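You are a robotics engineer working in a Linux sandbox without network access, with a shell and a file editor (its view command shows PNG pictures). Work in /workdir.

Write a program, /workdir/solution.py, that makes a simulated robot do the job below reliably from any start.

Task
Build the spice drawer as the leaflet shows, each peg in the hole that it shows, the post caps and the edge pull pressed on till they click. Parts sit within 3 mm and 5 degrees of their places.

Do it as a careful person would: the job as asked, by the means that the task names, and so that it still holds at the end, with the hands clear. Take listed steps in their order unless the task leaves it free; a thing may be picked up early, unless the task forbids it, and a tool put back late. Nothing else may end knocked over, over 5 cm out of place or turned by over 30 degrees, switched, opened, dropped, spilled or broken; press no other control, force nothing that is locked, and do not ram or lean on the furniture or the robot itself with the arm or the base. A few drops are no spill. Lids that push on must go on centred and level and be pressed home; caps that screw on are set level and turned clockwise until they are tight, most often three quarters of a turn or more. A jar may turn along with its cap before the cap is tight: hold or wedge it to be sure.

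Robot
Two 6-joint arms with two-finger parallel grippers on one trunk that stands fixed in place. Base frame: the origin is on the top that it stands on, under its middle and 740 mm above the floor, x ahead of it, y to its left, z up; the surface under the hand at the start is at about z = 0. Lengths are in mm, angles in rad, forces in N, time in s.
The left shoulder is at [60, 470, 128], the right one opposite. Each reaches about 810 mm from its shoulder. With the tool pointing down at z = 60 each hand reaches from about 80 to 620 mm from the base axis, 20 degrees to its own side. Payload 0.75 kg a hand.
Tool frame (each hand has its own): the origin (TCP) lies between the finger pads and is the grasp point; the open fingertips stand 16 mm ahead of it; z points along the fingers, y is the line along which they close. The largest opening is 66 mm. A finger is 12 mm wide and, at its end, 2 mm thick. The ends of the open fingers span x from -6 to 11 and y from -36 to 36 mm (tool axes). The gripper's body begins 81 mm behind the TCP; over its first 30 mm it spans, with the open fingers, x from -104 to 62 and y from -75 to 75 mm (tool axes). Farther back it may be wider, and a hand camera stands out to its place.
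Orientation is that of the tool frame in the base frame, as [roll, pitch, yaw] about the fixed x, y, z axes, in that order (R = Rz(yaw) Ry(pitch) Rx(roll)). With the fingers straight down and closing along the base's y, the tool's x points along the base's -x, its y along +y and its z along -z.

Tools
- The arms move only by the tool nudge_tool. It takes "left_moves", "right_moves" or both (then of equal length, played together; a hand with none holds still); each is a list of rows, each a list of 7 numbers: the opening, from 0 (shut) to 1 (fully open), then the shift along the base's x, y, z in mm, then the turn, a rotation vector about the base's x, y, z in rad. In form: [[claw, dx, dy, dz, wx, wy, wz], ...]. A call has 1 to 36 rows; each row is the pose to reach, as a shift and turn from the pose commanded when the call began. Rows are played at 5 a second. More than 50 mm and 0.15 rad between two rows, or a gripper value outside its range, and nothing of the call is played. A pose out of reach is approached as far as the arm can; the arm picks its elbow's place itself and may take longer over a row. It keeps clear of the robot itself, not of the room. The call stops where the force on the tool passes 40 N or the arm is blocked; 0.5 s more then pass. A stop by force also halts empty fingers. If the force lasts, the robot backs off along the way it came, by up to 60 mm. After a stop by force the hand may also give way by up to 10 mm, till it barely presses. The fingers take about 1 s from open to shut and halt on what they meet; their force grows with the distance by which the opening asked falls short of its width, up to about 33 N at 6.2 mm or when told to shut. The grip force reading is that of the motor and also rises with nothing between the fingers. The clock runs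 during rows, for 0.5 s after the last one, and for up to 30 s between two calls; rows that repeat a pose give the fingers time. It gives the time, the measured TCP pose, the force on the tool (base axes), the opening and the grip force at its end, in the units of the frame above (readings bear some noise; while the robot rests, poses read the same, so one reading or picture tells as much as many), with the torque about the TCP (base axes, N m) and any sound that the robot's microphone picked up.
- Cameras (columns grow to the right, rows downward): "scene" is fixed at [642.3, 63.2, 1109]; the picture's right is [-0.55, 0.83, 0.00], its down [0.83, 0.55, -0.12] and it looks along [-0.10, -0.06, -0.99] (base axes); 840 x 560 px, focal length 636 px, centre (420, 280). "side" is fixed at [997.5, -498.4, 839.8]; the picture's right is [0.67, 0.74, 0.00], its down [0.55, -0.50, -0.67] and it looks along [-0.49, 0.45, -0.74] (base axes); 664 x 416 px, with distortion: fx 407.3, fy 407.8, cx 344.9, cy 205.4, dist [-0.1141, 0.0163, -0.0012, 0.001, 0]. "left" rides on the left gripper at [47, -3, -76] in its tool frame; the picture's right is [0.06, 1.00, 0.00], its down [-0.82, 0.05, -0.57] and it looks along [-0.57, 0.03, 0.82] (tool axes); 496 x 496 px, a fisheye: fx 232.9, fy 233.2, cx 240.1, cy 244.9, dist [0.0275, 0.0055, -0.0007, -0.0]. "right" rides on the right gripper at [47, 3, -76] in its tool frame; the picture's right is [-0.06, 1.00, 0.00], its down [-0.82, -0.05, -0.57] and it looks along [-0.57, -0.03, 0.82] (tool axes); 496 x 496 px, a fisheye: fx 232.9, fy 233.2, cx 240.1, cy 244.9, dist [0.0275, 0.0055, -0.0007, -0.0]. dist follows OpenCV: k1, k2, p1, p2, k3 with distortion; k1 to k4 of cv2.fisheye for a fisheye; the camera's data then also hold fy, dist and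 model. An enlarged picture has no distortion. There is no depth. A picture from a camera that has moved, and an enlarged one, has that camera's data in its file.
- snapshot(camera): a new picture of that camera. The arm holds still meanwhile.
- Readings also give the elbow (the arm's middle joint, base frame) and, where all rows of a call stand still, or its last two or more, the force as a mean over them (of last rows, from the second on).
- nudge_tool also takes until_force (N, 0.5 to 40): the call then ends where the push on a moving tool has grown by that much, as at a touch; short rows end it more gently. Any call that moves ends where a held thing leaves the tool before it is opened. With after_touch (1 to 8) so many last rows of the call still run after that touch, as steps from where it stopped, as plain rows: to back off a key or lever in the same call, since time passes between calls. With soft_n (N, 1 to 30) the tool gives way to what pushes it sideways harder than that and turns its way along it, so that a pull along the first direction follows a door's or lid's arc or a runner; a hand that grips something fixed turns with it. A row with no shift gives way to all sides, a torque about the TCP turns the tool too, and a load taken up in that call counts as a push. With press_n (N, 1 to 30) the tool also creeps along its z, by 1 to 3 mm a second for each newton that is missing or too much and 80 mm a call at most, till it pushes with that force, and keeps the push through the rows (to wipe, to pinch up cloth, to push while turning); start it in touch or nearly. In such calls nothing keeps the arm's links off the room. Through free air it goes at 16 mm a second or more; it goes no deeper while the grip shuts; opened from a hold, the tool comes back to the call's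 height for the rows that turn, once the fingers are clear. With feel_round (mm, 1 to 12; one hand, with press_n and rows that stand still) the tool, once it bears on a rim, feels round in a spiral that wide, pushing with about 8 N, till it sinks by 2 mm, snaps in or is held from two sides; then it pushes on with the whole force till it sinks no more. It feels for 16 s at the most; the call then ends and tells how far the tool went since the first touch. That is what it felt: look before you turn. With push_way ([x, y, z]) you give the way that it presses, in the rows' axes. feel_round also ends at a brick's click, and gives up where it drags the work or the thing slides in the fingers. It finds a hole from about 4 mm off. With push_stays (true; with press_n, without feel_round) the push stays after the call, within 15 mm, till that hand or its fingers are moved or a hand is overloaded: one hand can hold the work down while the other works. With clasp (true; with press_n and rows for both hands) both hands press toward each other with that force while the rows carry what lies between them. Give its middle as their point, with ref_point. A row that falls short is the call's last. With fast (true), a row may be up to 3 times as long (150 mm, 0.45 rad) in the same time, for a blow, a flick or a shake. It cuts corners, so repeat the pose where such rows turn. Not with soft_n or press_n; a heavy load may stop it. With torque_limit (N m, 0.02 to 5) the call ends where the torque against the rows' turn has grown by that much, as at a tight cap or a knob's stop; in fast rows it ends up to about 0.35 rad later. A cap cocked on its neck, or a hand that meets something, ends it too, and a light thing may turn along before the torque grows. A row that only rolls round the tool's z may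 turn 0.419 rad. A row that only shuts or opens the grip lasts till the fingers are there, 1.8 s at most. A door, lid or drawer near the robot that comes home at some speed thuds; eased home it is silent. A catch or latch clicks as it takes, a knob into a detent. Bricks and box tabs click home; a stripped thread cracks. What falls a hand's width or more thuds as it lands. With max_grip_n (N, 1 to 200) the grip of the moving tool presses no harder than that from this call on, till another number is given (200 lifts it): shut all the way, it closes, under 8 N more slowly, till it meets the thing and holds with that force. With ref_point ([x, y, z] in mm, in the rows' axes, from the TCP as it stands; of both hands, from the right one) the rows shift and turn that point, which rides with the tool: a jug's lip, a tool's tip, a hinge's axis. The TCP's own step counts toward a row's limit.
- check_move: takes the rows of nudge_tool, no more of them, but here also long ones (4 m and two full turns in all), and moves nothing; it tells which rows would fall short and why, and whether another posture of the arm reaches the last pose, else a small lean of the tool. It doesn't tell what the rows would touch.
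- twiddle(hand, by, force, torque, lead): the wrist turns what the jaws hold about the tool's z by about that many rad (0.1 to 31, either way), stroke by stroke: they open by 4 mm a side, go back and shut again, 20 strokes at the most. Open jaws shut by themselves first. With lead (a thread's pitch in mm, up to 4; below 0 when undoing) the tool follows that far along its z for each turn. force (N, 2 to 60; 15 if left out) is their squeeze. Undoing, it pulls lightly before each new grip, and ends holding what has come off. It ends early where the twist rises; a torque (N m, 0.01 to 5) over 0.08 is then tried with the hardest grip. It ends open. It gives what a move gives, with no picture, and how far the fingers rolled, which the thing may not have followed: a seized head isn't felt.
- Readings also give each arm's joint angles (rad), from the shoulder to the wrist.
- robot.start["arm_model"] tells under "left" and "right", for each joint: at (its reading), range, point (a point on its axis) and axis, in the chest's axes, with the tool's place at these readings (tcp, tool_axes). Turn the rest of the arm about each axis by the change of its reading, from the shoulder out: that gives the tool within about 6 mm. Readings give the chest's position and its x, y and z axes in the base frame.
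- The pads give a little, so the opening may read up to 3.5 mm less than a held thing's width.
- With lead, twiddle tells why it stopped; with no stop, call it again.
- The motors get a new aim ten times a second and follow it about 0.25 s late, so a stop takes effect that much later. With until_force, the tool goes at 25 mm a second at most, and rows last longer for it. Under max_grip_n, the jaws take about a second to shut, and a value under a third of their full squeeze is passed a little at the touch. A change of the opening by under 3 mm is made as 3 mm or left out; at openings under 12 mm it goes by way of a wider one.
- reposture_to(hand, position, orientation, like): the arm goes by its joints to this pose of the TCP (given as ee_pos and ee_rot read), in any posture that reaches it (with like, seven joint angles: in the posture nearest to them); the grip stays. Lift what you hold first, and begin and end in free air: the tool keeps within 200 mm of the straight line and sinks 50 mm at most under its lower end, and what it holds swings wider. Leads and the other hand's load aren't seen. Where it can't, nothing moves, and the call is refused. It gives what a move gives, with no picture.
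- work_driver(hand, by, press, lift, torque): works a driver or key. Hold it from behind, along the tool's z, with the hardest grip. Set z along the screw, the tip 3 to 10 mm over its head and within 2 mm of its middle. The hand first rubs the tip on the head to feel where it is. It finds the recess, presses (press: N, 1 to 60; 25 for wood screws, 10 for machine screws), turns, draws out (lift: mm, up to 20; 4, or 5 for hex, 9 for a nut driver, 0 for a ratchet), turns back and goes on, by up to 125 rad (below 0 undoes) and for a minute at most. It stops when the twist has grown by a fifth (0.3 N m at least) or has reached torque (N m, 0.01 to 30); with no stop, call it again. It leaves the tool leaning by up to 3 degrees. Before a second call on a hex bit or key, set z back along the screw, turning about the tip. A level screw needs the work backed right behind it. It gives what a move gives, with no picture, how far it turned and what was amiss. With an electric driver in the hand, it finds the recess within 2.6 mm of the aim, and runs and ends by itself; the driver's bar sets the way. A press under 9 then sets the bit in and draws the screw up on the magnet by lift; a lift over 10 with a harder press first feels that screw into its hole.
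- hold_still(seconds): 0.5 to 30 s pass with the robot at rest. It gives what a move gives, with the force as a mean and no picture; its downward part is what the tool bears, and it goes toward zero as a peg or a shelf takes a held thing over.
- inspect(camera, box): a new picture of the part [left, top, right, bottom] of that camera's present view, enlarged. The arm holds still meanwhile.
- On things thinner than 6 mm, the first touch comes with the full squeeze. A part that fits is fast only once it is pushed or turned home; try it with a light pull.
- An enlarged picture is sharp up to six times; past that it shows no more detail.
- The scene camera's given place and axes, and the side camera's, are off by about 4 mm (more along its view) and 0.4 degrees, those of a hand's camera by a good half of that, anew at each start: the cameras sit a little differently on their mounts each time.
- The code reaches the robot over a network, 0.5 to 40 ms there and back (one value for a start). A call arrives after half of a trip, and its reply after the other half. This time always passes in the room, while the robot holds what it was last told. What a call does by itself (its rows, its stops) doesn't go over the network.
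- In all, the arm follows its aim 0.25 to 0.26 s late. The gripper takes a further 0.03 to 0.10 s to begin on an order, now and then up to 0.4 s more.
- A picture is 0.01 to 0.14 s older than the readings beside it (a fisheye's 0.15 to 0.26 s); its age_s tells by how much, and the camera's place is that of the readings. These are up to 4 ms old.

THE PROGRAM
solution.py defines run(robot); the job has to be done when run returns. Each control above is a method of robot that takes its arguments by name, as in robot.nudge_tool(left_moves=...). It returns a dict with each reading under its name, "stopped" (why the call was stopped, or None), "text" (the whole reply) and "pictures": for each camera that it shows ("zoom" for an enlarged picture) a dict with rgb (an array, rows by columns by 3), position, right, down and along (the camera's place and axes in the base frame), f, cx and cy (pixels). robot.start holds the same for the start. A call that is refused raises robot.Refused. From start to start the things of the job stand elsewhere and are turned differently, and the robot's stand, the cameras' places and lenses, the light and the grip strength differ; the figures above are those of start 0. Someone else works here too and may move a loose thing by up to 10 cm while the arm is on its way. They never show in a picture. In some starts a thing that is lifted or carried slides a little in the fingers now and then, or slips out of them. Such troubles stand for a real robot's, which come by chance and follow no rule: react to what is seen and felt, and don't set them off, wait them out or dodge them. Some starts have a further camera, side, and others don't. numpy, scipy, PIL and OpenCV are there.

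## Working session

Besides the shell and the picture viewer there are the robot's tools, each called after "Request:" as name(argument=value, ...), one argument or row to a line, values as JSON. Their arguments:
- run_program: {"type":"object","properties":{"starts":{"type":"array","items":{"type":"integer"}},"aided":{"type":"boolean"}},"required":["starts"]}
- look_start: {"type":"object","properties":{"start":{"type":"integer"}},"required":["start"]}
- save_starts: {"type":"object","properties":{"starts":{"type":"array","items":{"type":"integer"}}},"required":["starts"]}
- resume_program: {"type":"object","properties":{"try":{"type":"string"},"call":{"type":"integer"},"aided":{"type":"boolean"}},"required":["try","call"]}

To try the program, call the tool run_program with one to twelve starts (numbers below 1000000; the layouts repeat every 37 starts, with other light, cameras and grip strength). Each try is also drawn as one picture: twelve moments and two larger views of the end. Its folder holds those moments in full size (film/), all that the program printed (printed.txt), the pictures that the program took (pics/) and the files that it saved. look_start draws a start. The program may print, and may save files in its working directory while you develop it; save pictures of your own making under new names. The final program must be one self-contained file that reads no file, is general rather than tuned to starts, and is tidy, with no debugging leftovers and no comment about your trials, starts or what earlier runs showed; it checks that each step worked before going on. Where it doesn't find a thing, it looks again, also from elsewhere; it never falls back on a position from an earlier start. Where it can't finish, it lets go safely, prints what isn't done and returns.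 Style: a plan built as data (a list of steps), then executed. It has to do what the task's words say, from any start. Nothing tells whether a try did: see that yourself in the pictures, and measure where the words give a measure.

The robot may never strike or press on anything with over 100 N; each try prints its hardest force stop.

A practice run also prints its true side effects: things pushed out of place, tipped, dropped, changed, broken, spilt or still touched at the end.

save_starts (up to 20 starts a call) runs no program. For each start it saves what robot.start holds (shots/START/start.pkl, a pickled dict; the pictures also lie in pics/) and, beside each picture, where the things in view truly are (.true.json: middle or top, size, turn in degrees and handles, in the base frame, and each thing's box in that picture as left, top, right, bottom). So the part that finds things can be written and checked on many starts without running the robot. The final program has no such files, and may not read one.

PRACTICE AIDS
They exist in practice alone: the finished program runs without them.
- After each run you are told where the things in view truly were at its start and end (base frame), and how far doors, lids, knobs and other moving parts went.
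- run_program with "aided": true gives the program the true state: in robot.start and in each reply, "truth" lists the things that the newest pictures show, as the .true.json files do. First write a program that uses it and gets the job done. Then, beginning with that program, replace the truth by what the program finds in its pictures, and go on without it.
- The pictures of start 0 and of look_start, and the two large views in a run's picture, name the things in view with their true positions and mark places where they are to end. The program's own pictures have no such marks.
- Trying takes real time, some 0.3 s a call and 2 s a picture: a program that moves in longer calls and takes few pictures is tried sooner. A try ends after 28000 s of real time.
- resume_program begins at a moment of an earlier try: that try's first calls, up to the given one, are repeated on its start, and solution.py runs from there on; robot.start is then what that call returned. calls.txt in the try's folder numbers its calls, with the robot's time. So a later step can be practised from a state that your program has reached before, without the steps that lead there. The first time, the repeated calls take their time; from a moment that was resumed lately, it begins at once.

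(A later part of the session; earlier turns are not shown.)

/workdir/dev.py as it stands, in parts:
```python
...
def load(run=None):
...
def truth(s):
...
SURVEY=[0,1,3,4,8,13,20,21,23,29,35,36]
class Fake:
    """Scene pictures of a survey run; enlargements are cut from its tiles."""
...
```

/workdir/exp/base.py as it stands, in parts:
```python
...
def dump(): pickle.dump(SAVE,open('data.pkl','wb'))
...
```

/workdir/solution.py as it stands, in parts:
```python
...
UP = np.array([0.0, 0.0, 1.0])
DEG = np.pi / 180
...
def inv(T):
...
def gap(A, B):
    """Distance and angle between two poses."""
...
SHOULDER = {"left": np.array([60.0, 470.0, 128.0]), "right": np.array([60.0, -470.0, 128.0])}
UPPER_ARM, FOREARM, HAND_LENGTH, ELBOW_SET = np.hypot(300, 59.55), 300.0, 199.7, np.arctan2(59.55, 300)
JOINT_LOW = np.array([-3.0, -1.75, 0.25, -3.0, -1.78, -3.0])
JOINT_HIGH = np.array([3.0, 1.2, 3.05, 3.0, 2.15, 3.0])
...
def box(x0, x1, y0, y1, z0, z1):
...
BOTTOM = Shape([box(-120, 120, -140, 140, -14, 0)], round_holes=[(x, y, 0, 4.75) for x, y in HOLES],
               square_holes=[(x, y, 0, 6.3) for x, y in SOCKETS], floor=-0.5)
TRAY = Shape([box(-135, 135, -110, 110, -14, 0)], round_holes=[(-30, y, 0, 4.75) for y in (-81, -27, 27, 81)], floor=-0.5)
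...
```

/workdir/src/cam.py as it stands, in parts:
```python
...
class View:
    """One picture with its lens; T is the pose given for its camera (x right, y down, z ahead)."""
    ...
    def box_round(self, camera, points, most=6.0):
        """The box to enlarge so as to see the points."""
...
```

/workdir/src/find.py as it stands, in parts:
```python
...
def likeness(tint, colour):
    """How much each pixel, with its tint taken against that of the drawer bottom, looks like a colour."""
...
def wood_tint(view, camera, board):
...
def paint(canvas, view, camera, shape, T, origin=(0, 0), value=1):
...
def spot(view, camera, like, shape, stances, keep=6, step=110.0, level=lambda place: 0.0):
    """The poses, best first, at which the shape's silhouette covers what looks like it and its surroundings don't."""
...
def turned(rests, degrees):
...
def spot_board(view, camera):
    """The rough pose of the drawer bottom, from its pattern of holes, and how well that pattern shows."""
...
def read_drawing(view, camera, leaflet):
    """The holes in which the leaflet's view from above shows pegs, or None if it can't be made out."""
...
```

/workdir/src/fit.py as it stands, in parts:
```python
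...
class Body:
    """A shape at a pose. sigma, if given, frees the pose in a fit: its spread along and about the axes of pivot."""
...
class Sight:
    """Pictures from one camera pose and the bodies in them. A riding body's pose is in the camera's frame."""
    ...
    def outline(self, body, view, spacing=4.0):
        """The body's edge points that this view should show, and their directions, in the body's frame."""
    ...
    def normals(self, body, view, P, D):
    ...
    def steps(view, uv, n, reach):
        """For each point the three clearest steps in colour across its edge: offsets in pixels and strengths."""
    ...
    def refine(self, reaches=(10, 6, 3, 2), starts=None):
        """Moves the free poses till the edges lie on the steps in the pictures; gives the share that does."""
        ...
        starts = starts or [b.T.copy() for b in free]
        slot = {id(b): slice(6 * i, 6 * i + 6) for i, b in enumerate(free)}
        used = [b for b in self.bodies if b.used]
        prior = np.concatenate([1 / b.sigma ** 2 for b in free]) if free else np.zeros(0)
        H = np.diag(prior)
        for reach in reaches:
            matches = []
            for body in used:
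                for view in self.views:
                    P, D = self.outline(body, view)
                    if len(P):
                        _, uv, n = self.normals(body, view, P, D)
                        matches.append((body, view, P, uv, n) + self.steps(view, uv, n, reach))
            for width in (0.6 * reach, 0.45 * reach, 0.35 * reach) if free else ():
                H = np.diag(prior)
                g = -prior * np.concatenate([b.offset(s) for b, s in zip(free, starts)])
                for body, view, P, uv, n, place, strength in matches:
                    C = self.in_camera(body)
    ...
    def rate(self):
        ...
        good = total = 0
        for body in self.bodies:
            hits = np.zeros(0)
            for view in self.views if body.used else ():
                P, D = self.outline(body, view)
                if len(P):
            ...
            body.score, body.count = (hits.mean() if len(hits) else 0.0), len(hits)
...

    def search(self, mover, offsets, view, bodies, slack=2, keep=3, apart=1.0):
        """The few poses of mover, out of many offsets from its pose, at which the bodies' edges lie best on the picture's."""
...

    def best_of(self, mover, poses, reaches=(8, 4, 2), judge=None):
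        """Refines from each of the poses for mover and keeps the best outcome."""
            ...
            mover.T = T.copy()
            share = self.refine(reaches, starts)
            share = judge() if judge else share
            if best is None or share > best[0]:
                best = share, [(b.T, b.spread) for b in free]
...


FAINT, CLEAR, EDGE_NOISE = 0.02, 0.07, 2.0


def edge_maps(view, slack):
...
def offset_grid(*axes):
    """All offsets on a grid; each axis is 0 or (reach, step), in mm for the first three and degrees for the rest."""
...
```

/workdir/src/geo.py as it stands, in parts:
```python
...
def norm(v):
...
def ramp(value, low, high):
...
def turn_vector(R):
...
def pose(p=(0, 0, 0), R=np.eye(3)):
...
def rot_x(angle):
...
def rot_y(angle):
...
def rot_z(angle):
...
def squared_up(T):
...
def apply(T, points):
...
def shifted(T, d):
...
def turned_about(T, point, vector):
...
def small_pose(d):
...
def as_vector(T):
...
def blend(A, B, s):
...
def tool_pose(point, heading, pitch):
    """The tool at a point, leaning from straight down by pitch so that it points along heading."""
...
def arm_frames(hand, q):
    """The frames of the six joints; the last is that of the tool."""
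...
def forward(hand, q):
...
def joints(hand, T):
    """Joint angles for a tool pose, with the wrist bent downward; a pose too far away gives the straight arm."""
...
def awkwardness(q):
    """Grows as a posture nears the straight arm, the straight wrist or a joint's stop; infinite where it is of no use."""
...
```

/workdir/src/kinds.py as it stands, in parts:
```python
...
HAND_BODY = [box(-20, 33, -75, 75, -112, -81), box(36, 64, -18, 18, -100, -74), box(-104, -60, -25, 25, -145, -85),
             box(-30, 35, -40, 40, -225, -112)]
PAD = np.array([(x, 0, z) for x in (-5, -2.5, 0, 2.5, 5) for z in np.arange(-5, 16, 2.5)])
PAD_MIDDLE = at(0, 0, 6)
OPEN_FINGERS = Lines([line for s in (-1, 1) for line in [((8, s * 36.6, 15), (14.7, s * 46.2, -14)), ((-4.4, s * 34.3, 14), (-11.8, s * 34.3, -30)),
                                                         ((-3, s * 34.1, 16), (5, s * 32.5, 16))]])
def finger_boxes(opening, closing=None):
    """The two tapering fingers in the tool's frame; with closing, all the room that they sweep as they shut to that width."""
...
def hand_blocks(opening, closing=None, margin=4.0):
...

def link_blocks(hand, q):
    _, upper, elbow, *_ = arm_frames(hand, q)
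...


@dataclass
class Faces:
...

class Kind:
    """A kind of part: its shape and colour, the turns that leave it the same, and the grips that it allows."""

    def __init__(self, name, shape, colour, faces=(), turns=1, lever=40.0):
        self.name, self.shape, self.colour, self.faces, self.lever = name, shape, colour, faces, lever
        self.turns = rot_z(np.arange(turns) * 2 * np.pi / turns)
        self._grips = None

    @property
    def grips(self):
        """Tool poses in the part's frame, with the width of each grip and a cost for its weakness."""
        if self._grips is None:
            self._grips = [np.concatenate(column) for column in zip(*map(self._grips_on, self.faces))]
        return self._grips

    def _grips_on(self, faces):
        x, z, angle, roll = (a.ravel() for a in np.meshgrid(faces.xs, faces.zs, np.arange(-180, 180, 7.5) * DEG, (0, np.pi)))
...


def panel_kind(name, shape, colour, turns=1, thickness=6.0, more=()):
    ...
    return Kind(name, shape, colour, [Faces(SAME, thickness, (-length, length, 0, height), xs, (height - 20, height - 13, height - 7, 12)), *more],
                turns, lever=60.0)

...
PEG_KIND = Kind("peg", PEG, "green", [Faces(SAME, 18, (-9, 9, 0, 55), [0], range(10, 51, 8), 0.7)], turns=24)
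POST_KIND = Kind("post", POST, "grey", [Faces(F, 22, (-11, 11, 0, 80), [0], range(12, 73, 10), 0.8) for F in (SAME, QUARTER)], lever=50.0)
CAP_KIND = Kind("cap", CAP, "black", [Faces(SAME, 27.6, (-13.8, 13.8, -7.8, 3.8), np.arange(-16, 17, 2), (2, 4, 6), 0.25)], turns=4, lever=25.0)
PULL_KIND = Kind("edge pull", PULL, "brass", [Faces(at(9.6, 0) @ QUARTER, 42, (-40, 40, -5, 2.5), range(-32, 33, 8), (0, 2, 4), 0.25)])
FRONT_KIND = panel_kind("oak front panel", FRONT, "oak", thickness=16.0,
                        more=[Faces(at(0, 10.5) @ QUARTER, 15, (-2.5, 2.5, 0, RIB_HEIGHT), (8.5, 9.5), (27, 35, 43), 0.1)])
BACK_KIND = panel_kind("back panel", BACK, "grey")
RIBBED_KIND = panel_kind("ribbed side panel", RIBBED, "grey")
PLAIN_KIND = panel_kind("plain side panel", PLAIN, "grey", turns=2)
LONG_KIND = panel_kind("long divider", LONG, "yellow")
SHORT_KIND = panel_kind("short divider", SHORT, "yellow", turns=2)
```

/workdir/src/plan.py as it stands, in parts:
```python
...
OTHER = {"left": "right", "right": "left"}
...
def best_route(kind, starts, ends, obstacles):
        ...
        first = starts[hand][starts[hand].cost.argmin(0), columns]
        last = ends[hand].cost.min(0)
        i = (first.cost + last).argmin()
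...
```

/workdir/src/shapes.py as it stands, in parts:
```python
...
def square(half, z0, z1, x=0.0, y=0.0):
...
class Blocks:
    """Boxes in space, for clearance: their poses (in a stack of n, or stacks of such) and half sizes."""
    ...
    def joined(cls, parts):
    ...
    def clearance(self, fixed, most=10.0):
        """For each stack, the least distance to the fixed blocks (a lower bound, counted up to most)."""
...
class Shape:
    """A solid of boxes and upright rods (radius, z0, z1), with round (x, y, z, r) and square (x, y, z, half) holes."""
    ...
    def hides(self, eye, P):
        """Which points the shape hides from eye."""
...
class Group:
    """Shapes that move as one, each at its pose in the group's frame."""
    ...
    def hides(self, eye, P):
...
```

View /workdir/v/a.jpg

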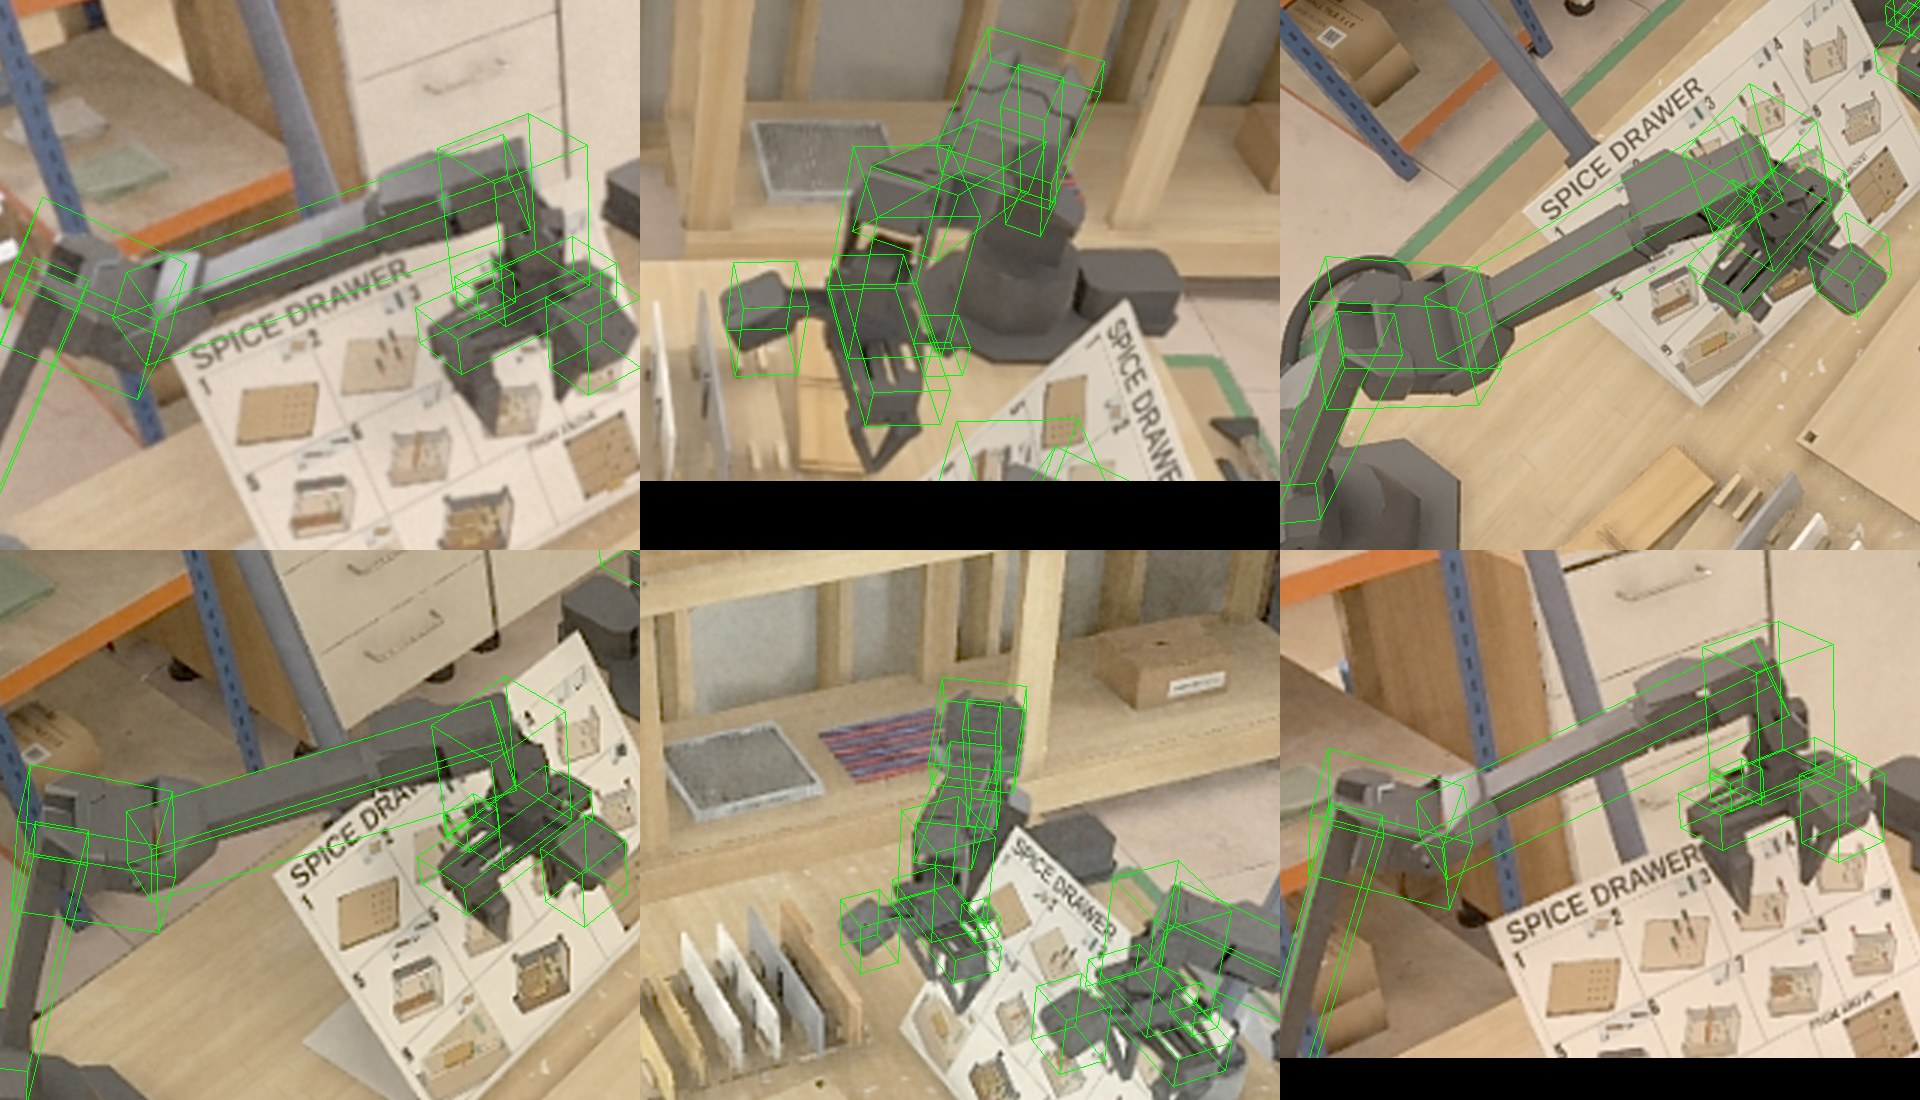

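```bash
cd /workdir && python3 - <<'E'
s=open('/workdir/src/kinds.py').read()
a=s.index('def link_blocks'); b=s.index('@dataclass')
s=s[:a]+'''def link_poses(hand, q):
    _, upper, elbow, fore, _, _ = arm_frames(hand, q)
    return upper @ rot_y(-ELBOW_SET), elbow, fore


def link_blocks(hand, q):
    return Blocks.joined([shape.blocks.at(T) for shape, T in zip(LINKS, link_poses(hand, q))])


'''+s[b:]
s=s.replace('''PAD = np''','''LINKS = [Shape(boxes, spacing=1e3) for boxes in ([square(22, 0, 300), box(-30, 80, -52, 52, 270, 330)],
                                                 [box(-25, 25, -50, 50, -25, 55), box(-20, 20, -27, 27, 55, 200)], [box(-25, 25, -40, 40, -110, 22)])]
HAND_CAMERA = np.array([47.0, 0.0, -76.0])
PAD = np''')
a=s.index('class Kind'); b=s.index('    @property\n    def grips')
s=s[:a]+'''class Kind:
    """A kind of thing: its shape and colour, the turns that leave it the same, its grips, and the noses that go in first."""

    def __init__(self, name, shape, colour=None, faces=(), turns=1, lever=40.0, noses=((0, 0, -15),), margin=0.0):
        self.name, self.shape, self.colour, self.faces, self.lever, self.margin = name, shape, colour, faces, lever, margin
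        self.turns, self.noses = rot_z(np.arange(turns) * 2 * np.pi / turns), np.array(noses, float)
        self._grips = None

    def blindness(self):
        """A cost for each grip with which the hand's camera can't see past the fingers to any of the noses."""
        back = inv(self.grips[0])
        rays = self.noses @ back[:, :3, :3].transpose(0, 2, 1) + back[:, None, :3, 3] - HAND_CAMERA
        angle = np.arctan2(-rays[..., 0], rays[..., 2]) / DEG
        return 2 * (ramp(angle, 15, 27) + ramp(angle, -12, -24)).min(1)

'''+s[b:]
s=s.replace("turns, lever=60.0)","turns, lever=60.0, noses=[(-length, 0, 0), (length, 0, 0)])")
s=s.replace("turns=4, lever=25.0)","turns=4, lever=25.0,\n                noses=[(0, 0, -25)])")
s=s.replace("(0, 2, 4), 0.25)])","(0, 2, 4), 0.25)],\n                 noses=[(0, -40, -15), (0, 40, -15)])")
s+='''BOTTOM_KIND, TRAY_KIND, RACK_KIND = Kind("drawer bottom", BOTTOM), Kind("tray", TRAY), Kind("rack", RACK)
LEAFLET_KIND = Kind("leaflet", LEAFLET, "grey", margin=8.0)
'''
open('/workdir/src/kinds.py','w').write(s)
s=open('/workdir/src/plan.py').read()
s=s.replace("last = ends[hand].cost.min(0)","last = ends[hand].cost.min(0)")
open('/workdir/src/plan.py','w').write(s)
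E
cat > src/arm.py <<'E'


# ---------------------------------------------------------------- the arms

class Trouble(Exception):
    """A move or a check that didn't come out as it should."""


class Link:
    """The robot's controls, with the latest readings."""

    def __init__(self, robot):
        self.robot, self.now = robot, dict(robot.start)
        self.lenses = {camera: View(picture) for camera, picture in robot.start["pictures"].items()}

    def call(self, name, **arguments):
        try:
            reply = getattr(self.robot, name)(**arguments)
        except self.robot.Refused as refusal:
            raise Trouble(f"{name} was refused: {refusal}") from None
        self.now.update(reply)
        called(name, arguments, reply)  #dev
        return reply

    def picture(self, camera):
        return View(self.call("snapshot", camera=camera)["pictures"][camera])

    def close_up(self, camera, T, points, most=6.0):
        """An enlarged picture of the points, from the camera at T."""
        frame = self.lenses[camera].box_round(T, points, most)
        return View(self.call("inspect", camera=camera, box=[int(round(b)) for b in frame])["pictures"]["zoom"])


class Arm:
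    """One arm. Poses given to it are true ones: it learns how its readings err, and allows for its joints' sag and friction."""

    ERROR_SPREAD = np.r_[np.array([1.5, 1.0, 1.0, 3, 3, 4]) * DEG, 10, 10, 3, 0.4, 0.4, 0.6, np.full(3, 0.25 * DEG)]
    FRICTION = np.array([3.0, 9.0, 5.0, 2.0, 2.5, 1.5]) * 1e-3
    STIFFNESS = np.array([43.0, 265.0, 227.0, 78.0, 37.0, 10.0]) * 1e3

    def __init__(self, link, hand):
        self.link, self.hand = link, hand
        self.mount = inv(self.read_pose()) @ link.lenses[hand].T
        self.error, self.sightings, self.bias = np.zeros(15), [], SAME
        self.aim, self.meant, self.aim_known = self.read_joints(), self.read_joints(), False
        self.sag, self.lead, self.claw = np.zeros(6), np.zeros(6), 1.0
        self.load, self.said = None, ""

    def reading(self, name):
        return self.link.now[f"{self.hand}_{name}"]

    def read_pose(self):
        return pose(self.reading("ee_pos"), Rotation.from_euler("xyz", self.reading("ee_rot")).as_matrix())

    def read_joints(self):
        return joints(self.hand, self.read_pose())

    @property
    def width(self):
        return self.reading("width")

    def modelled(self, read, error):
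        return shifted(forward(self.hand, read + error[:6]), error[6:9])

    @property
    def T(self):
        """Where the tool truly is."""
        return self.bias @ self.modelled(self.read_joints(), self.error)

    @property
    def camera_in_tool(self):
        return self.mount @ small_pose(self.error[9:])

    @property
    def camera(self):
        return self.T @ self.camera_in_tool

    def joints_for(self, T):
        """What the joints read with the tool truly at T."""
        return joints(self.hand, shifted(inv(self.bias) @ T, -self.error[6:9])) - self.error[:6]

    def learn(self, camera, spread):
        """Takes in where the camera was seen to be, and fits the errors of the readings anew."""
        floor = np.diag(np.r_[0.5, 0.5, 0.5, np.full(3, 0.12 * DEG)] ** 2)
        self.sightings.append((self.read_joints(), inv(camera), np.linalg.cholesky(np.linalg.inv(spread + floor)).T))
        read, back, weight = (np.array(column) for column in zip(*self.sightings))

        def misses(error):
            D = back @ self.modelled(read, error) @ self.mount @ small_pose(error[9:])
            return np.einsum("nij,nj->ni", weight, np.c_[D[:, :3, 3], turn_vector(D[:, :3, :3])])

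        for _ in range(2):
            r = misses(self.error)
            J = np.stack([(misses(self.error + d) - r) * 1e3 for d in np.diag(self.ERROR_SPREAD * 1e-3)], -1)
            w = 1 / (1 + (r ** 2).sum(1) / 20) if len(r) > 4 else np.ones(len(r))
            H = np.einsum("n,nij,nik->jk", w, J, J) + np.eye(15)
            g = np.einsum("n,nij,ni->j", w, J, r) + self.error / self.ERROR_SPREAD
            self.error = self.error - np.linalg.solve(H, g) * self.ERROR_SPREAD

    def correct(self, camera):
        """Makes up, for moves nearby, what is left between the model and where the camera was seen to be."""
        self.bias = squared_up(camera @ inv(self.modelled(self.read_joints(), self.error) @ self.camera_in_tool))

    def rows(self, aims):
        start, poses = forward(self.hand, self.aim), forward(self.hand, np.array(aims))
        return np.c_[np.full(len(poses), self.claw), poses[:, :3, 3] - start[:3, 3], turn_vector(poses[:, :3, :3] @ start[:3, :3].T)].tolist()

    def lose_aim(self):
        """After a stop the robot takes the place where the arm stands for its aim."""
        self.aim, self.meant, self.lead, self.aim_known = self.read_joints(), self.read_joints(), np.zeros(6), False

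    def renew_aim(self):
        """In free air, gives the arm an aim that is known again."""
        if not self.aim_known:
            aim = self.read_joints() - self.sag
            T = forward(self.hand, aim)
            self.link.call("reposture_to", hand=self.hand, position=T[:3, 3].tolist(),
                           orientation=Rotation.from_matrix(T[:3, :3]).as_euler("xyz").tolist())
            self.aim, self.meant, self.aim_known = aim, self.read_joints(), True
            self.sag, self.lead = self.meant - aim, np.zeros(6)

    def play(self, aims, **options):
        """Sends joint aims, a row for each and more where they lie far apart; says whether they were played to the end."""
        steps, self.said = [], ""
        for last, aim in zip([self.aim] + list(aims), aims):
            distance, angle = gap(forward(self.hand, last), forward(self.hand, aim))
            steps += list(np.linspace(last, aim, int(max(distance / 42, angle / 0.13)) + 2)[1:])
        for first in range(0, len(steps), 36):
            reply = self.link.call("nudge_tool", **{self.hand + "_moves": self.rows(steps[first:first + 36])}, **options)
            self.said += reply["text"]
            if reply["stopped"]:
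                self.lose_aim()
                return False
            self.aim = steps[first:first + 36][-1]
        return True

    def aims_along(self, path):
        """Aims that lead each joint along the path by as much as its friction holds it back."""
        aims = []
        for q in path:
            self.lead = np.clip(self.lead + 4 * (q - self.meant), -self.FRICTION, self.FRICTION)
            self.meant = q
            aims.append(np.clip(q + self.lead - self.sag, JOINT_LOW, JOINT_HIGH))
        return aims

    def line(self, poses, speed):
        """Joint angles, a row apart, along straight lines from where the arm is meant to be through the poses."""
        way = [self.bias @ self.modelled(self.meant, self.error)]
        for goal in poses:
            start = way[-1]
            distance, angle = gap(start, goal)
            count = int(max(1, np.ceil(distance / speed), np.ceil(angle / min(0.12, speed / 150))))
            way += [blend(start, goal, (i + 1) / count) for i in range(count)]
        return self.joints_for(np.array(way[1:]))

    def glide(self, path):
        """Follows joint angles through free air, and learns the sag from where the arm comes to rest."""
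        start, aims = self.meant, self.aims_along(path)
        if not self.play(aims + aims[-1:]):
            raise Trouble(f"the {self.hand} arm met something")
        miss = self.read_joints() - self.meant
        log('   miss', self.hand[0], self.T[:3, 3] - (self.bias @ self.modelled(self.meant, self.error))[:3, 3], (miss * 1e3).round(), 'sag', (self.sag * 1e3).round())  #dev
        self.sag = self.sag + np.where(np.abs(self.meant - start) > 2 * self.FRICTION, 0.8, 0.4) * miss
        self.stand()

    def stand(self):
        """Takes the place where the arm stands for the one that is meant."""
        self.meant = self.read_joints()
        self.lead = np.clip(self.aim + self.sag - self.meant, -self.FRICTION, self.FRICTION)

    def go(self, *poses, speed=25.0):
        self.glide(self.line(poses, speed))

    def swing(self, *postures):
        """Goes through the joint angles, straight in joint space and easing at each."""
        path = [self.meant]
        for q in postures:
            count = int(np.abs((q - path[-1]) * [1, 1, 0.8, 0.6, 0.6, 0.6]).max() / 0.06) + 3
            path += list(path[-1] + (q - path[-1]) * (1 - np.cos(np.linspace(0, np.pi, count + 1)[1:, None])) / 2)
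        self.glide(path[1:])

    def bear(self, *poses, speed=3.0, rest=1):
        """Goes through poses at which the tool may be held back, so that it presses; says whether it ran to the end."""
        aims = self.aims_along(self.line(poses, speed))
        return self.play(aims + aims[-1:] * rest)

    def grip(self, width, rows=1):
        self.claw = min(1.0, width / 66)
        self.play([self.aim] * rows)
E
cat > src/cell.py <<'E'


# ---------------------------------------------------------------- the robot among its things

TABLE = Blocks.of(box(-300, 1000, -1000, 1000, -100, 0))
ROBOT_FRAME = Blocks.of([box(-80, 90, -70, 70, 0, 1200), box(-80, 170, -330, 330, 0, 90)]
                        + [square(half, 0, top, 60, 470 * side) for side in (-1, 1) for half, top in ((112, 45), (60, 70))])
PARKED = {hand: joints(hand, tool_pose((300, 500 * side, 320), 0, 0.1)) for hand, side in SIDE.items()}
STANDING, LEANING, HELD = (4, 4, 1, 1, 1, 3), (1, 1, 0.5, 2.5, 2.5, 3), (3, 0.8, 3, 0.8, 4, 0.8)
SEEN = 0.45


class Thing:
    """A part or a fixture. Its pose is kept in the frame of the thing or arm that holds it."""

    def __init__(self, kind, T, holder=None):
        self.kind, self.fitted = kind, False
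        self.put(T, holder)

    def put(self, T, holder=None):
        self.holder, self.local = holder, squared_up(T if holder is None else inv(holder.T) @ T)

    @property
    def T(self):
        return self.local if self.holder is None else self.holder.T @ self.local

    @property
    def corners(self):
        return apply(self.T, self.kind.shape.corners)


class Cell:
    """The arms, the cameras, and what is known of the things on the table."""

    def __init__(self, robot):
        self.link = Link(robot)
        self.arms = {hand: Arm(self.link, hand) for hand in SIDE}
        self.scene = self.link.lenses["scene"].T
        self.things, self.board, self.wood = [], None, None
        self.random = np.random.default_rng(0)

    def add(self, kind, T, holder=None):
        self.things.append(Thing(kind, T, holder))
        return self.things[-1]

    # ---- keeping clear

    def obstacles(self, *but):
        standing = [t for t in self.things if t not in but and not isinstance(t.holder, Arm)]
        return Blocks.joined([TABLE, ROBOT_FRAME] + [t.kind.shape.blocks.at(t.T, t.kind.margin) for t in standing])

    @staticmethod
    def bulk(arm, read):
        """The arm's links, hand and load with the joints at these readings."""
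        tools = arm.modelled(read, arm.error)
        parts = [link_blocks(arm.hand, read + arm.error[:6]).at(SAME), hand_blocks(max(arm.width, 66 * arm.claw), margin=2).at(tools)]
        return Blocks.joined(parts + ([arm.load.kind.shape.blocks.at(tools @ arm.load.local)] if arm.load else []))

    def travel(self, arm, goal):
        """Takes an arm to a tool pose, or to joint readings, by a way that keeps clear of everything."""
        arm.renew_aim()
        arm.stand()
        arm.bias = SAME
        start, goal = arm.meant, goal if goal.ndim == 1 else arm.joints_for(goal)
        other = self.arms[OTHER[arm.hand]]
        fixed = Blocks.joined([self.obstacles(), self.bulk(other, other.read_joints())])
        ends = self.bulk(arm, np.array([start, goal]))
        tight = ends.clearance(fixed, 30.0)

        def shortfall(vias):
            stops = [start, *vias, goal]
            path = np.vstack([np.linspace(a, b, int(np.abs(b - a).max() / 0.04) + 2) for a, b in zip(stops, stops[1:])])
            if (path[:, 4] < min(0.25, start[4], goal[4])).any() or (path < JOINT_LOW).any() or (path > JOINT_HIGH).any():
                return np.inf
            away = norm(forward(arm.hand, path)[:, None, :3, 3] - forward(arm.hand, np.array([start, goal]))[:, :3, 3])
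            wanted = np.minimum(22, (tight - 3 + 0.12 * away).min(1))
            return (wanted - self.bulk(arm, path).clearance(fixed, 22.0)).max()

        best = (np.inf, [])
        for vias in self.detours(arm, start, goal):
            best = min(best, (shortfall(vias), vias), key=lambda way: way[0])
            if best[0] <= 0:
                break
        log('  travel', arm.hand[0], goal, 'vias', len(best[1]), 'short %.1f' % best[0], tight)  #dev
        if best[0] > 6:
            raise Trouble(f"no clear way for the {arm.hand} arm")
        arm.swing(*best[1], goal)

    def detours(self, arm, start, goal):
        """Lists of postures to pass on the way, the shortest first."""
        def raised(q, height):
            up = arm.joints_for(shifted(arm.modelled(q, arm.error), UP * height))
            return up if np.isfinite(awkwardness(up)) else q - [0, height / norm(forward(arm.hand, q)[:2, 3] - SHOULDER[arm.hand][:2]), 0, 0, 0, 0]

        for first, last in sorted(itertools.product((0, 50, 100, 170), repeat=2), key=sum):
            yield [raised(q, height) for q, height in ((start, first), (goal, last)) if height]
        for _ in range(150):
            first, last = self.random.choice((0, 30, 80, 150), 2)
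            middle = start + (goal - start) * self.random.uniform(0.2, 0.8, 6) + self.random.normal([0, -0.3, 0.1, 0, 0, 0], 0.25)
            yield [raised(start, first), middle, raised(goal, last)]

    def park(self, *arms):
        for arm in arms or self.arms.values():
            if np.abs(arm.read_joints() - PARKED[arm.hand]).max() > 0.1:
                self.travel(arm, PARKED[arm.hand])

    # ---- looking

    def sight(self, views, camera, free, used=(), arm=None):
        """Sets up a fit of the free things (each with its spread), helped by the used ones; all else only hides."""
        bodies = {}
        for thing in self.things:
            riding = arm is not None and thing.holder is arm
            pivot = inv(thing.local) if isinstance(thing.holder, Arm) else SAME
            T = inv(arm.camera_in_tool) @ thing.local if riding else thing.T
            bodies[thing] = Body(thing.kind.shape, T, free.get(thing), thing in free or thing in used, pivot, riding)
        robot = []
        for a in self.arms.values():
            hand = Shape(finger_boxes(a.width + 1) + HAND_BODY[:1 if a is arm else None], spacing=1e3)
            robot.append(Body(hand, inv(a.camera_in_tool) if a is arm else a.T, used=False, riding=a is arm))
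            if a is not arm:
                robot += [Body(shape, T, used=False) for shape, T in zip(LINKS, link_poses(a.hand, a.read_joints() + a.error[:6]))]
        return Sight(views, camera, list(bodies.values()) + robot), bodies

    def from_above(self, free, used=(), points=None, search=None):
        """Fits things in a close-up from the scene camera; gives their bodies, and leaves it to the caller to believe them."""
        view = self.link.close_up("scene", self.scene, np.vstack([t.corners for t in free]) if points is None else points)
        sight, bodies = self.sight([view], Body(None, self.scene), free, used)
        first = bodies[next(iter(free))]
        if search is None:
            sight.refine((10, 6, 3, 2))
        else:
            sight.best_of(first, sight.search(first, search, view, [first], slack=3) + [first.T])
        shown('above', sight, bodies, free)  #dev
        return bodies

    def from_hand(self, arm, free, used, points, searches=()):
        """Fits things, and the camera itself if there are fixtures to go by, in pictures from a hand; gives their bodies."""
        wide, close = self.link.picture(arm.hand), self.link.close_up(arm.hand, arm.camera, points, 3.0)
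        camera = Body(None, arm.camera, (2.5, 2.5, 2.5, 1, 1, 1) if used else None)
        sight, bodies = self.sight([wide], camera, free, used, arm)
        starts = [b.T.copy() for b in [camera] + sight.bodies if b.sigma is not None]
        if used:
            scenery = [b for b in bodies.values() if b.used and not b.riding]
            sight.only(camera, scenery, sight.search(camera, offset_grid((3, 3), (3, 3), 0, (2.5, 0.5), (2.5, 0.5), (1, 1)), wide, scenery, keep=2))
        for thing, offsets in searches:
            body = bodies[thing]
            sight.only(body, [body], sight.search(body, offsets, wide, [body], slack=1 if body.riding else 2, keep=4))
        sight.views = [wide, close]
        sight.refine((5, 3, 2), starts)
        bodies[arm] = camera
        shown('hand ' + arm.hand, sight, bodies, free)  #dev
        return bodies

    @staticmethod
    def believe(bodies, things, arm=None):
        """Takes over fitted poses: first the camera's, if an arm is given, then those of the things."""
        if arm is not None and bodies[arm].sigma is not None:
            arm.correct(bodies[arm].T)
        for thing in things:
            thing.put(arm.camera @ bodies[thing].T if bodies[thing].riding else bodies[thing].T, thing.holder)
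E
python3 - <<'E'
s=open('/workdir/src/fit.py').read()
s=s.replace('''

FAINT, CLEAR''','''
    def only(self, mover, bodies, poses):
        """As best_of, but freeing the mover alone and going by these bodies alone; its own pose is tried too."""
        everything = [self.camera] + self.bodies
        before = [(b.sigma, b.used) for b in everything]
        for b in everything:
            b.sigma, b.used = b.sigma if b is mover else None, b in bodies
        share = self.best_of(mover, poses + [mover.T], (5, 3, 2))
        for b, state in zip(everything, before):
            b.sigma, b.used = state
        return share


FAINT, CLEAR''')
s=s.replace('''    def best_of(self, mover, poses, reaches=(8, 4, 2), judge=None):''','''    def best_of(self, mover, poses, reaches=(8, 4, 2)):''')
s=s.replace('''            share = self.refine(reaches, starts)
            share = judge() if judge else share
''','''            share = self.refine(reaches, starts)
''')
s=s.replace('''            for view in self.views if body.used else ():
''','''            for view in self.views:
''').replace('''        for body in self.bodies:
            hits = np.zeros(0)''','''        for body in [b for b in self.bodies if b.used]:
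            hits = np.zeros(0)''')
open('/workdir/src/fit.py','w').write(s)
E
cat > src/survey.py <<'E'


# ---------------------------------------------------------------- taking stock

LEAFLET_LEAN = rot_y(-29.5 * DEG)
IN_RACK = [(BACK_KIND, at(-100, 0, 0, -90)), (RIBBED_KIND, at(-50, 0, 0, -90)), (PLAIN_KIND, at(0, 0, 0, 90)), (LONG_KIND, at(50, 0, 0, 90)),
           (SHORT_KIND, at(100, -75, 0, 90)), (SHORT_KIND, at(100, 75, 0, 90)), (FRONT_KIND, at(-150, 0, 0, 90))]
ON_TRAY = ([(CAP_KIND, at(40, y, 7.8)) for y in TRAY_ROW] + [(POST_KIND, at(-100, y)) for y in TRAY_ROW]
           + [(PULL_KIND, at(103.5, 0, 12))] + [(PEG_KIND, at(-30, y)) for y in TRAY_ROW])
RESTS = {PEG_KIND: [at(0, 0, 12)],
         FRONT_KIND: [SAME, at(0, 0, 8) @ rot_x(np.pi / 2)]}
ON_A_TOP = (8, 8, 0.3, 0.1, 0.1, 3)


def clear_the_view(cell):
    """Lifts each arm from the shoulder and swings it to its own side."""
    for arm in cell.arms.values():
        q = arm.read_joints()
        reach = norm(arm.T[:2, 3] - SHOULDER[arm.hand][:2])
        arm.swing(q - [0, max(0.02, (350 - arm.T[2, 3]) / reach), 0, 0, 0, 0], PARKED[arm.hand])
        arm.renew_aim()


def find_board(cell):
    """Finds the drawer bottom, and sets the scene camera's pose right by it."""
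    view = cell.link.picture("scene")
    board = Body(BOTTOM, spot_board(view, cell.scene)[0], (20, 20, 0.01, 0.01, 0.01, 5))
    Sight([view], Body(None, cell.scene), [board]).refine((5, 3))
    camera = Body(None, cell.scene, (4, 4, 8, 0.4, 0.4, 0.4))
    if Sight([cell.link.close_up("scene", cell.scene, apply(board.T, BOTTOM.corners))], camera, [board]).refine((12, 6, 3, 2)) < SEEN:
        raise Trouble("the drawer bottom wasn't found")
    cell.scene, cell.board, cell.wood = camera.T, cell.add(BOTTOM_KIND, board.T), wood_tint(view, camera.T, board.T)
    return view


def unexplained(cell, view, colour):
    """How much each pixel looks like the colour, leaving out the known parts and the leaflet."""
    known = np.zeros((view.height, view.width), np.uint8)
    for thing in cell.things:
        if thing.kind.colour:
            paint(known, view, cell.scene, thing.kind.shape, thing.T)
    return likeness(view.tint - cell.wood, colour) * (1 - cv2.dilate(known, np.ones((3, 3))))


def best_fit(cell, shape, poses, sigma, pivot=SAME):
    """Of rough poses of a shape, the one that fits a close-up best, as a body."""
    bodies = []
    for T in poses:
        view = cell.link.close_up("scene", cell.scene, apply(T, shape.corners), 4.0)
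        sight, _ = cell.sight([view], Body(None, cell.scene), {})
        bodies.append(Body(shape, T, sigma, pivot=pivot if pivot is not None else inv(T) @ pose(apply(T, shape.middle))))
        sight.bodies.append(bodies[-1])
        sight.best_of(bodies[-1], sight.search(bodies[-1], offset_grid((9, 1), (9, 1), 0, 0, 0, (4, 1)), view, bodies[-1:], slack=3))
        shown('fit', sight, {None: bodies[-1]}, [None])  #dev
    return max(bodies, key=lambda body: body.score, default=Body(shape, SAME))


def read_leaflet(cell, view):
    """Finds the leaflet and gives the holes that it shows for the pegs."""
    rough = spot(view, cell.scene, unexplained(cell, view, "grey"), LEAFLET, turned([LEAFLET_LEAN], range(-15, 16, 3)), 2)
    sheet = best_fit(cell, LEAFLET, [T for _, T in rough], (15, 15, 0.5, 0.2, 1, 3), inv(LEAFLET_LEAN))
    cell.add(LEAFLET_KIND, sheet.T)
    drawing = apply(sheet.T, [(0, y, z) for y in (70, 185) for z in (0, 100)])
    holes = read_drawing(cell.link.close_up("scene", cell.scene, drawing), cell.scene, sheet.T)
    if holes is None:
        raise Trouble("the leaflet couldn't be read")
    return holes


def find_holder(cell, view, kind, top, places, marks):
    """Finds the rack or the tray by the first few parts on it, and then checks each of its places for a part."""
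    group = Group([(k.shape, T) for k, T in places[:marks]])
    rough = spot(view, cell.scene, unexplained(cell, view, places[0][0].colour), group, turned([at(0, 0, top)], range(-24, 25, 3)), 3)
    body = best_fit(cell, Group([(group, SAME), (kind.shape, SAME)]), [T for score, T in rough if score > 0.7 * rough[0][0]], ON_A_TOP, None)
    if body.score < SEEN:
        raise Trouble(f"the {kind.name} wasn't found")
    holder = cell.add(kind, body.T)
    parts = [cell.add(k, body.T @ T) for k, T in places]
    bodies = cell.from_above({part: (1.5, 1.5, 0.3, 1.5, 1.5, 1) for part in parts}, [holder])
    for part in parts:
        if bodies[part].score > SEEN and colour_share(cell, view, part.kind, bodies[part].T) > 0.3:
            part.put(bodies[part].T)
        else:
            cell.things.remove(part)


def colour_share(cell, view, kind, T):
    inside = paint(np.zeros((view.height, view.width), np.uint8), view, cell.scene, kind.shape, T) > 0
    log('   colour', kind.name, likeness(view.tint - cell.wood, kind.colour)[inside].mean().round(2))  #dev
    return likeness(view.tint - cell.wood, kind.colour)[inside].mean() if inside.any() else 0.0


def hunt(cell, view, kind):
    """Looks all over the table for one more part of a kind, in each way that it can rest; gives it, or None."""
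    stances = turned(RESTS[kind], range(0, 180, 4) if kind is not PEG_KIND else [0])
    rough = spot(view, cell.scene, unexplained(cell, view, kind.colour), kind.shape, stances, 4)
    poses = [T for score, T in rough if score > max(0.15, 0.7 * rough[0][0])]
    if len(kind.turns) == 1:
        poses += [turned_about(T, apply(T, kind.shape.middle), UP * np.pi) for T in poses]
    body = best_fit(cell, kind.shape, poses, (8, 8, 1, 2, 2, 4), None)
    return cell.add(kind, body.T) if body.score > SEEN else None


def calibrate(cell, arm):
    """Has a hand look at its own fingers and at the drawer bottom from a few sides, to learn where it truly is."""
    side = SIDE[arm.hand]
    for offset, heading, pitch in [((10, 110, 190), -0.6, 0.45), ((-30, 60, 140), -1.4, 0.6), ((40, 110, 120), -0.3, 0.8), ((20, 60, 110), -0.9, 0.75)]:
        T = tool_pose(cell.board.T[:3, 3] + np.multiply(offset, (1, side, 1)), side * heading, pitch)
        while joints(arm.hand, T)[2] < 0.95:
            T = shifted(T, (-5, 5 * side, 0))
        cell.travel(arm, T)
        view = cell.link.picture(arm.hand)
        if not arm.sightings:
            mount, fingers = Body(None, arm.mount, (2.3, 2.3, 2.3, 0.1, 0.1, 0.1)), Body(OPEN_FINGERS, SAME)
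            sight = Sight([view], mount, [fingers])
            if sight.best_of(mount, sight.search(mount, offset_grid((6, 0.7), (6, 0.7), (6, 1.5), 0, 0, 0), view, [fingers], slack=1), (4, 3, 2)) > 0.7:
                log('mount', as_vector(inv(arm.mount) @ mount.T), fingers.score)  #dev
                arm.mount = mount.T
        camera = Body(None, arm.camera, (15, 15, 15, 4, 4, 4))
        sight, bodies = cell.sight([view], camera, {}, [t for t in cell.things if t.kind in (BOTTOM_KIND, TRAY_KIND, PEG_KIND)], arm)
        seen = [b for b in bodies.values() if b.used]
        grid = offset_grid(0, 0, (8, 8), (4, 0.7), (4, 0.7), (3, 1)) if arm.sightings else offset_grid(0, 0, (15, 15), (11, 1), (11, 1), (8, 2))
        share = sight.best_of(camera, sight.search(camera, grid, view, seen, slack=3, keep=3 if arm.sightings else 8) + [camera.T], (12, 8, 4, 2))
        shown('cal', sight, bodies, [])  #dev
        if share > 0.5:
            before = arm.camera  #dev
            arm.learn(camera.T, camera.spread)
            log('  cal %.2f' % share, vec(inv(before) @ camera.T), vec(inv(arm.camera) @ camera.T))  #dev
    if len(arm.sightings) < 2:
        raise Trouble(f"the {arm.hand} hand couldn't make out the drawer bottom")
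    cell.park(arm)


def take_stock(cell):
    """Finds everything on the table and calibrates the arms; gives the holes for the pegs."""
    clear_the_view(cell)
    view = find_board(cell)
    holes = read_leaflet(cell, view)
    find_holder(cell, view, RACK_KIND, RACK_TOP, IN_RACK, 3)
    find_holder(cell, view, TRAY_KIND, TRAY_TOP, ON_TRAY, 4)
    for kind, count in ((FRONT_KIND, 1), (PEG_KIND, 4)):
        for _ in range(count - sum(t.kind is kind for t in cell.things)):
            hunt(cell, view, kind)
    for arm in cell.arms.values():
        calibrate(cell, arm)
    return holes
E
cat > src/devhooks.py <<'E'

import pickle, os, time, traceback
np.set_printoptions(precision=1, suppress=True, linewidth=220)
LOG=open(os.environ.get('DEVLOG','log.txt'),'w'); T0=time.time(); CALLS=[0]; SHOT=[0]; PICDIR=os.environ.get('DEVPIC','seen'); os.makedirs(PICDIR,exist_ok=True)
def log(*a): print(*a,file=LOG,flush=True)
def vec(T): d=as_vector(T); return np.r_[d[:3],d[3:]/DEG]
def called(name,arguments,reply):
    CALLS[0]+=1
    extra=[l[:260] for l in reply['text'].split('\n') if l.strip() and not l.startswith(('left_','right_','time','chest','Picture','picture'))]
    if name not in('snapshot','inspect') and (reply.get('stopped') or any(k in reply['text'] for k in('ound','click','thud'))): log('   !',CALLS[0],name,extra)
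def overlay(sight,view,scale=1):
    im=np.ascontiguousarray((255*(view.rgb[...,::-1]/255.)**.7).astype(np.uint8))
    if scale!=1: im=cv2.resize(im,None,fx=scale,fy=scale,interpolation=cv2.INTER_CUBIC)
    for b in sight.bodies:
        if not b.used: continue
        P,D=sight.outline(b,view,6/scale)
        if not len(P): continue
        _,uv,n=sight.normals(b,view,P,D); pl,st=sight.steps(view,uv,n,3)
        for p,o in zip(uv,((st>FAINT*1.5)&(np.abs(pl)<1.3)).any(1)):
            q=np.round((p+.5)*scale-.5).astype(int); im[q[1]:q[1]+2,q[0]:q[0]+2]=(0,255,0) if o else (255,0,255)
    return im
def shown(tag,sight,bodies,free):
    SHOT[0]+=1; ims=[overlay(sight,v,1 if v.width>600 else 1.3) for v in sight.views]
    cv2.imwrite('%s/%03d.jpg'%(PICDIR,SHOT[0]),np.hstack(ims),[1,85])
    txt=[]
    for t,b in bodies.items():
        if isinstance(t,Arm):
            if b.sigma is not None: txt.append('cam %s'%vec(inv(t.camera)@b.T))
        elif b.used and t is None: txt.append('%.2f/%d %s'%(b.score,b.count,vec(b.T)))
        elif b.used and b.count:
            s='%s %.2f/%d'%(t.kind.name.split()[0],b.score,b.count)
            if t in free:
                before=inv(t.holder.camera_in_tool)@t.local if b.riding else t.T; s+=' %s'%vec(inv(before@b.pivot)@b.T@b.pivot)
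            txt.append(s)
    log('  #%d'%SHOT[0],tag,*txt)
KINDS={k.name:k for k in list(globals().values()) if isinstance(k,Kind)}
ARM_KEYS='mount error sightings bias aim meant aim_known sag lead claw'.split()
def checkpoint(cell,tag,**extra):
    def ref(h): return None if h is None else h.hand if isinstance(h,Arm) else cell.things.index(h)
    pickle.dump(dict(things=[(t.kind.name,t.local,ref(t.holder),t.fitted) for t in cell.things],board=ref(cell.board),scene=cell.scene,wood=cell.wood,extra=extra,calls=CALLS[0],
        lenses={k:dict(v.__dict__,cache={},rgb=None) for k,v in cell.link.lenses.items()},
        arms={h:dict({k:getattr(a,k) for k in ARM_KEYS},load=ref(a.load)) for h,a in cell.arms.items()}),open('cp_%s.pkl'%tag,'wb'))
    log('== checkpoint',tag,'call',CALLS[0],'robot time',cell.link.now['time'],'real %.0f'%(time.time()-T0),'cpu %.0f'%time.process_time())
def restore(robot,path):
    d=pickle.load(open(path,'rb')); cell=Cell.__new__(Cell); L=cell.link=Link.__new__(Link); L.robot=robot; L.now=dict(robot.start); L.lenses={}
    for k,v in d['lenses'].items(): L.lenses[k]=View.__new__(View); L.lenses[k].__dict__.update(v)
    cell.arms={h:Arm(L,h) for h in SIDE}; cell.scene,cell.wood,cell.random=d['scene'],d['wood'],np.random.default_rng(0); CALLS[0]=d['calls']
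    cell.things=[Thing(KINDS[k],T) for k,T,_,_ in d['things']]
    def ref(h): return None if h is None else cell.arms[h] if isinstance(h,str) else cell.things[h]
    for t,(_,_,h,f) in zip(cell.things,d['things']): t.holder,t.fitted=ref(h),f
    for h,a in cell.arms.items(): a.__dict__.update(d['arms'][h]); a.load=ref(a.load)
    cell.board=ref(d['board']); return cell,d['extra']
E
cat > /tmp/a.py <<'E'
import os; os.environ['DEVLOG']='/tmp/log.txt'; os.environ['DEVPIC']='/tmp/seen'
from dev import *
for f in ('arm','cell','survey','devhooks'): exec(compile(open(f'src/{f}.py').read(),f,'exec'))
for s in [int(a) for a in sys.argv[1:]] or SURVEY:
    F=Fake(s); st=pickle.load(open(f'shots/{s}/start.pkl','rb'))
    class R: start=st
    cell=Cell(R); L=cell.link; L.picture=lambda c:F.picture(c); L.close_up=lambda c,T,p,most=6.:F.picture(c,L.lenses[c].box_round(T,p,most))
    for h in SIDE:
        T=forward(h,PARKED[h]); L.now[h+'_ee_pos']=T[:3,3]; L.now[h+'_ee_rot']=Rotation.from_matrix(T[:3,:3]).as_euler('xyz')
    log('=====',s); t0=time.time()
    try:
        view=find_board(cell); holes=read_leaflet(cell,view)
        find_holder(cell, view, RACK_KIND, RACK_TOP, IN_RACK, 3); find_holder(cell, view, TRAY_KIND, TRAY_TOP, ON_TRAY, 4)
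        for kind, count in ((FRONT_KIND, 1), (PEG_KIND, 4)):
            for _ in range(count - sum(t.kind is kind for t in cell.things)): hunt(cell, view, kind)
    except Trouble as e: print(s,e); continue
    D=truth(s); bt=[d for d in D if d['name']=='drawer bottom'][0]; M=at(*bt['centre'][:2],22,bt['yaw']-90)@inv(cell.board.T)
    err=[]
    for t in cell.things[1:]:
        c=apply(M@t.T,t.kind.shape.middle); d=[norm(c-np.array(x['centre'])) for x in D if t.kind.name in x['name']]
        if d: err.append((round(min(d),1),t.kind.name))
    oak=[t for t in cell.things if t.kind is FRONT_KIND]
    print(s,len(cell.things),holes==[(-66,64),(-22,30),(22,98),(66,30)],sorted(err)[-3:],oak and vec(oak[0].T),'%.1fs'%(time.time()-t0))
E
./py /tmp/a.py 2>&1 | sed 's/np.float64//g'
```

```text
0 24 True [((1.2), 'short divider'), ((1.3), 'short divider'), ((1.4), 'plain side panel')] [ 378.4 -340.2    9.1    0.5   -0.1   89.9] 9.0s
1 24 True [((1.5), 'peg'), ((1.5), 'peg'), ((1.5), 'post')] [ 328.7 -366.8    7.9   66.9  -74.5  -74.7] 11.5s
3 24 True [((1.2), 'peg'), ((1.2), 'short divider'), ((2.3), 'oak front panel')] [ 324.5 -323.2    7.6   66.   -75.8  -74.5] 11.9s
4 24 True [((1.9), 'plain side panel'), ((1.9), 'short divider'), ((8.0), 'oak front panel')] [ 292.7 -328.3   -0.1   -4.1   -0.3  160.9] 10.7s
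8 24 True [((1.8), 'plain side panel'), ((1.8), 'short divider'), ((8.9), 'oak front panel')] [ 297.6 -442.2   -0.1    1.     0.3 -137.1] 11.3s
13 24 True [((4.2), 'peg'), ((4.4), 'short divider'), ((8.2), 'oak front panel')] [ 301.1 -341.6   -0.1   -4.8    0.4  167. ] 12.2s
20 24 True [((3.9), 'short divider'), ((4.0), 'peg'), ((5.0), 'oak front panel')] [ 215.6 -446.6   -1.2    0.8    0.7  111.7] 14.4s
21 24 True [((1.8), 'post'), ((1.9), 'post'), ((2.0), 'short divider')] [ 321.8 -384.4    9.1    0.7    0.    90. ] 9.6s
23 24 True [((2.1), 'plain side panel'), ((2.5), 'short divider'), ((7.4), 'oak front panel')] [ 245.3 -369.6   -0.8   -0.2    0.9  122.1] 12.7s
29 22 True [((4.3), 'short divider'), ((4.7), 'plain side panel'), ((5.6), 'short divider')] [ 390.7 -323.8    8.4    0.5   -0.3   89.6] 8.2s
35 24 True [((1.3), 'back panel'), ((1.4), 'ribbed side panel'), ((7.3), 'oak front panel')] [ 283.6 -280.3   -0.1   -0.5   -1.3   30. ] 12.3s
36 24 True [((0.9), 'plain side panel'), ((1.0), 'peg'), ((8.3), 'oak front panel')] [ 298.3 -396.7    0.1   -2.5   -3.1   53. ] 11.3s
```

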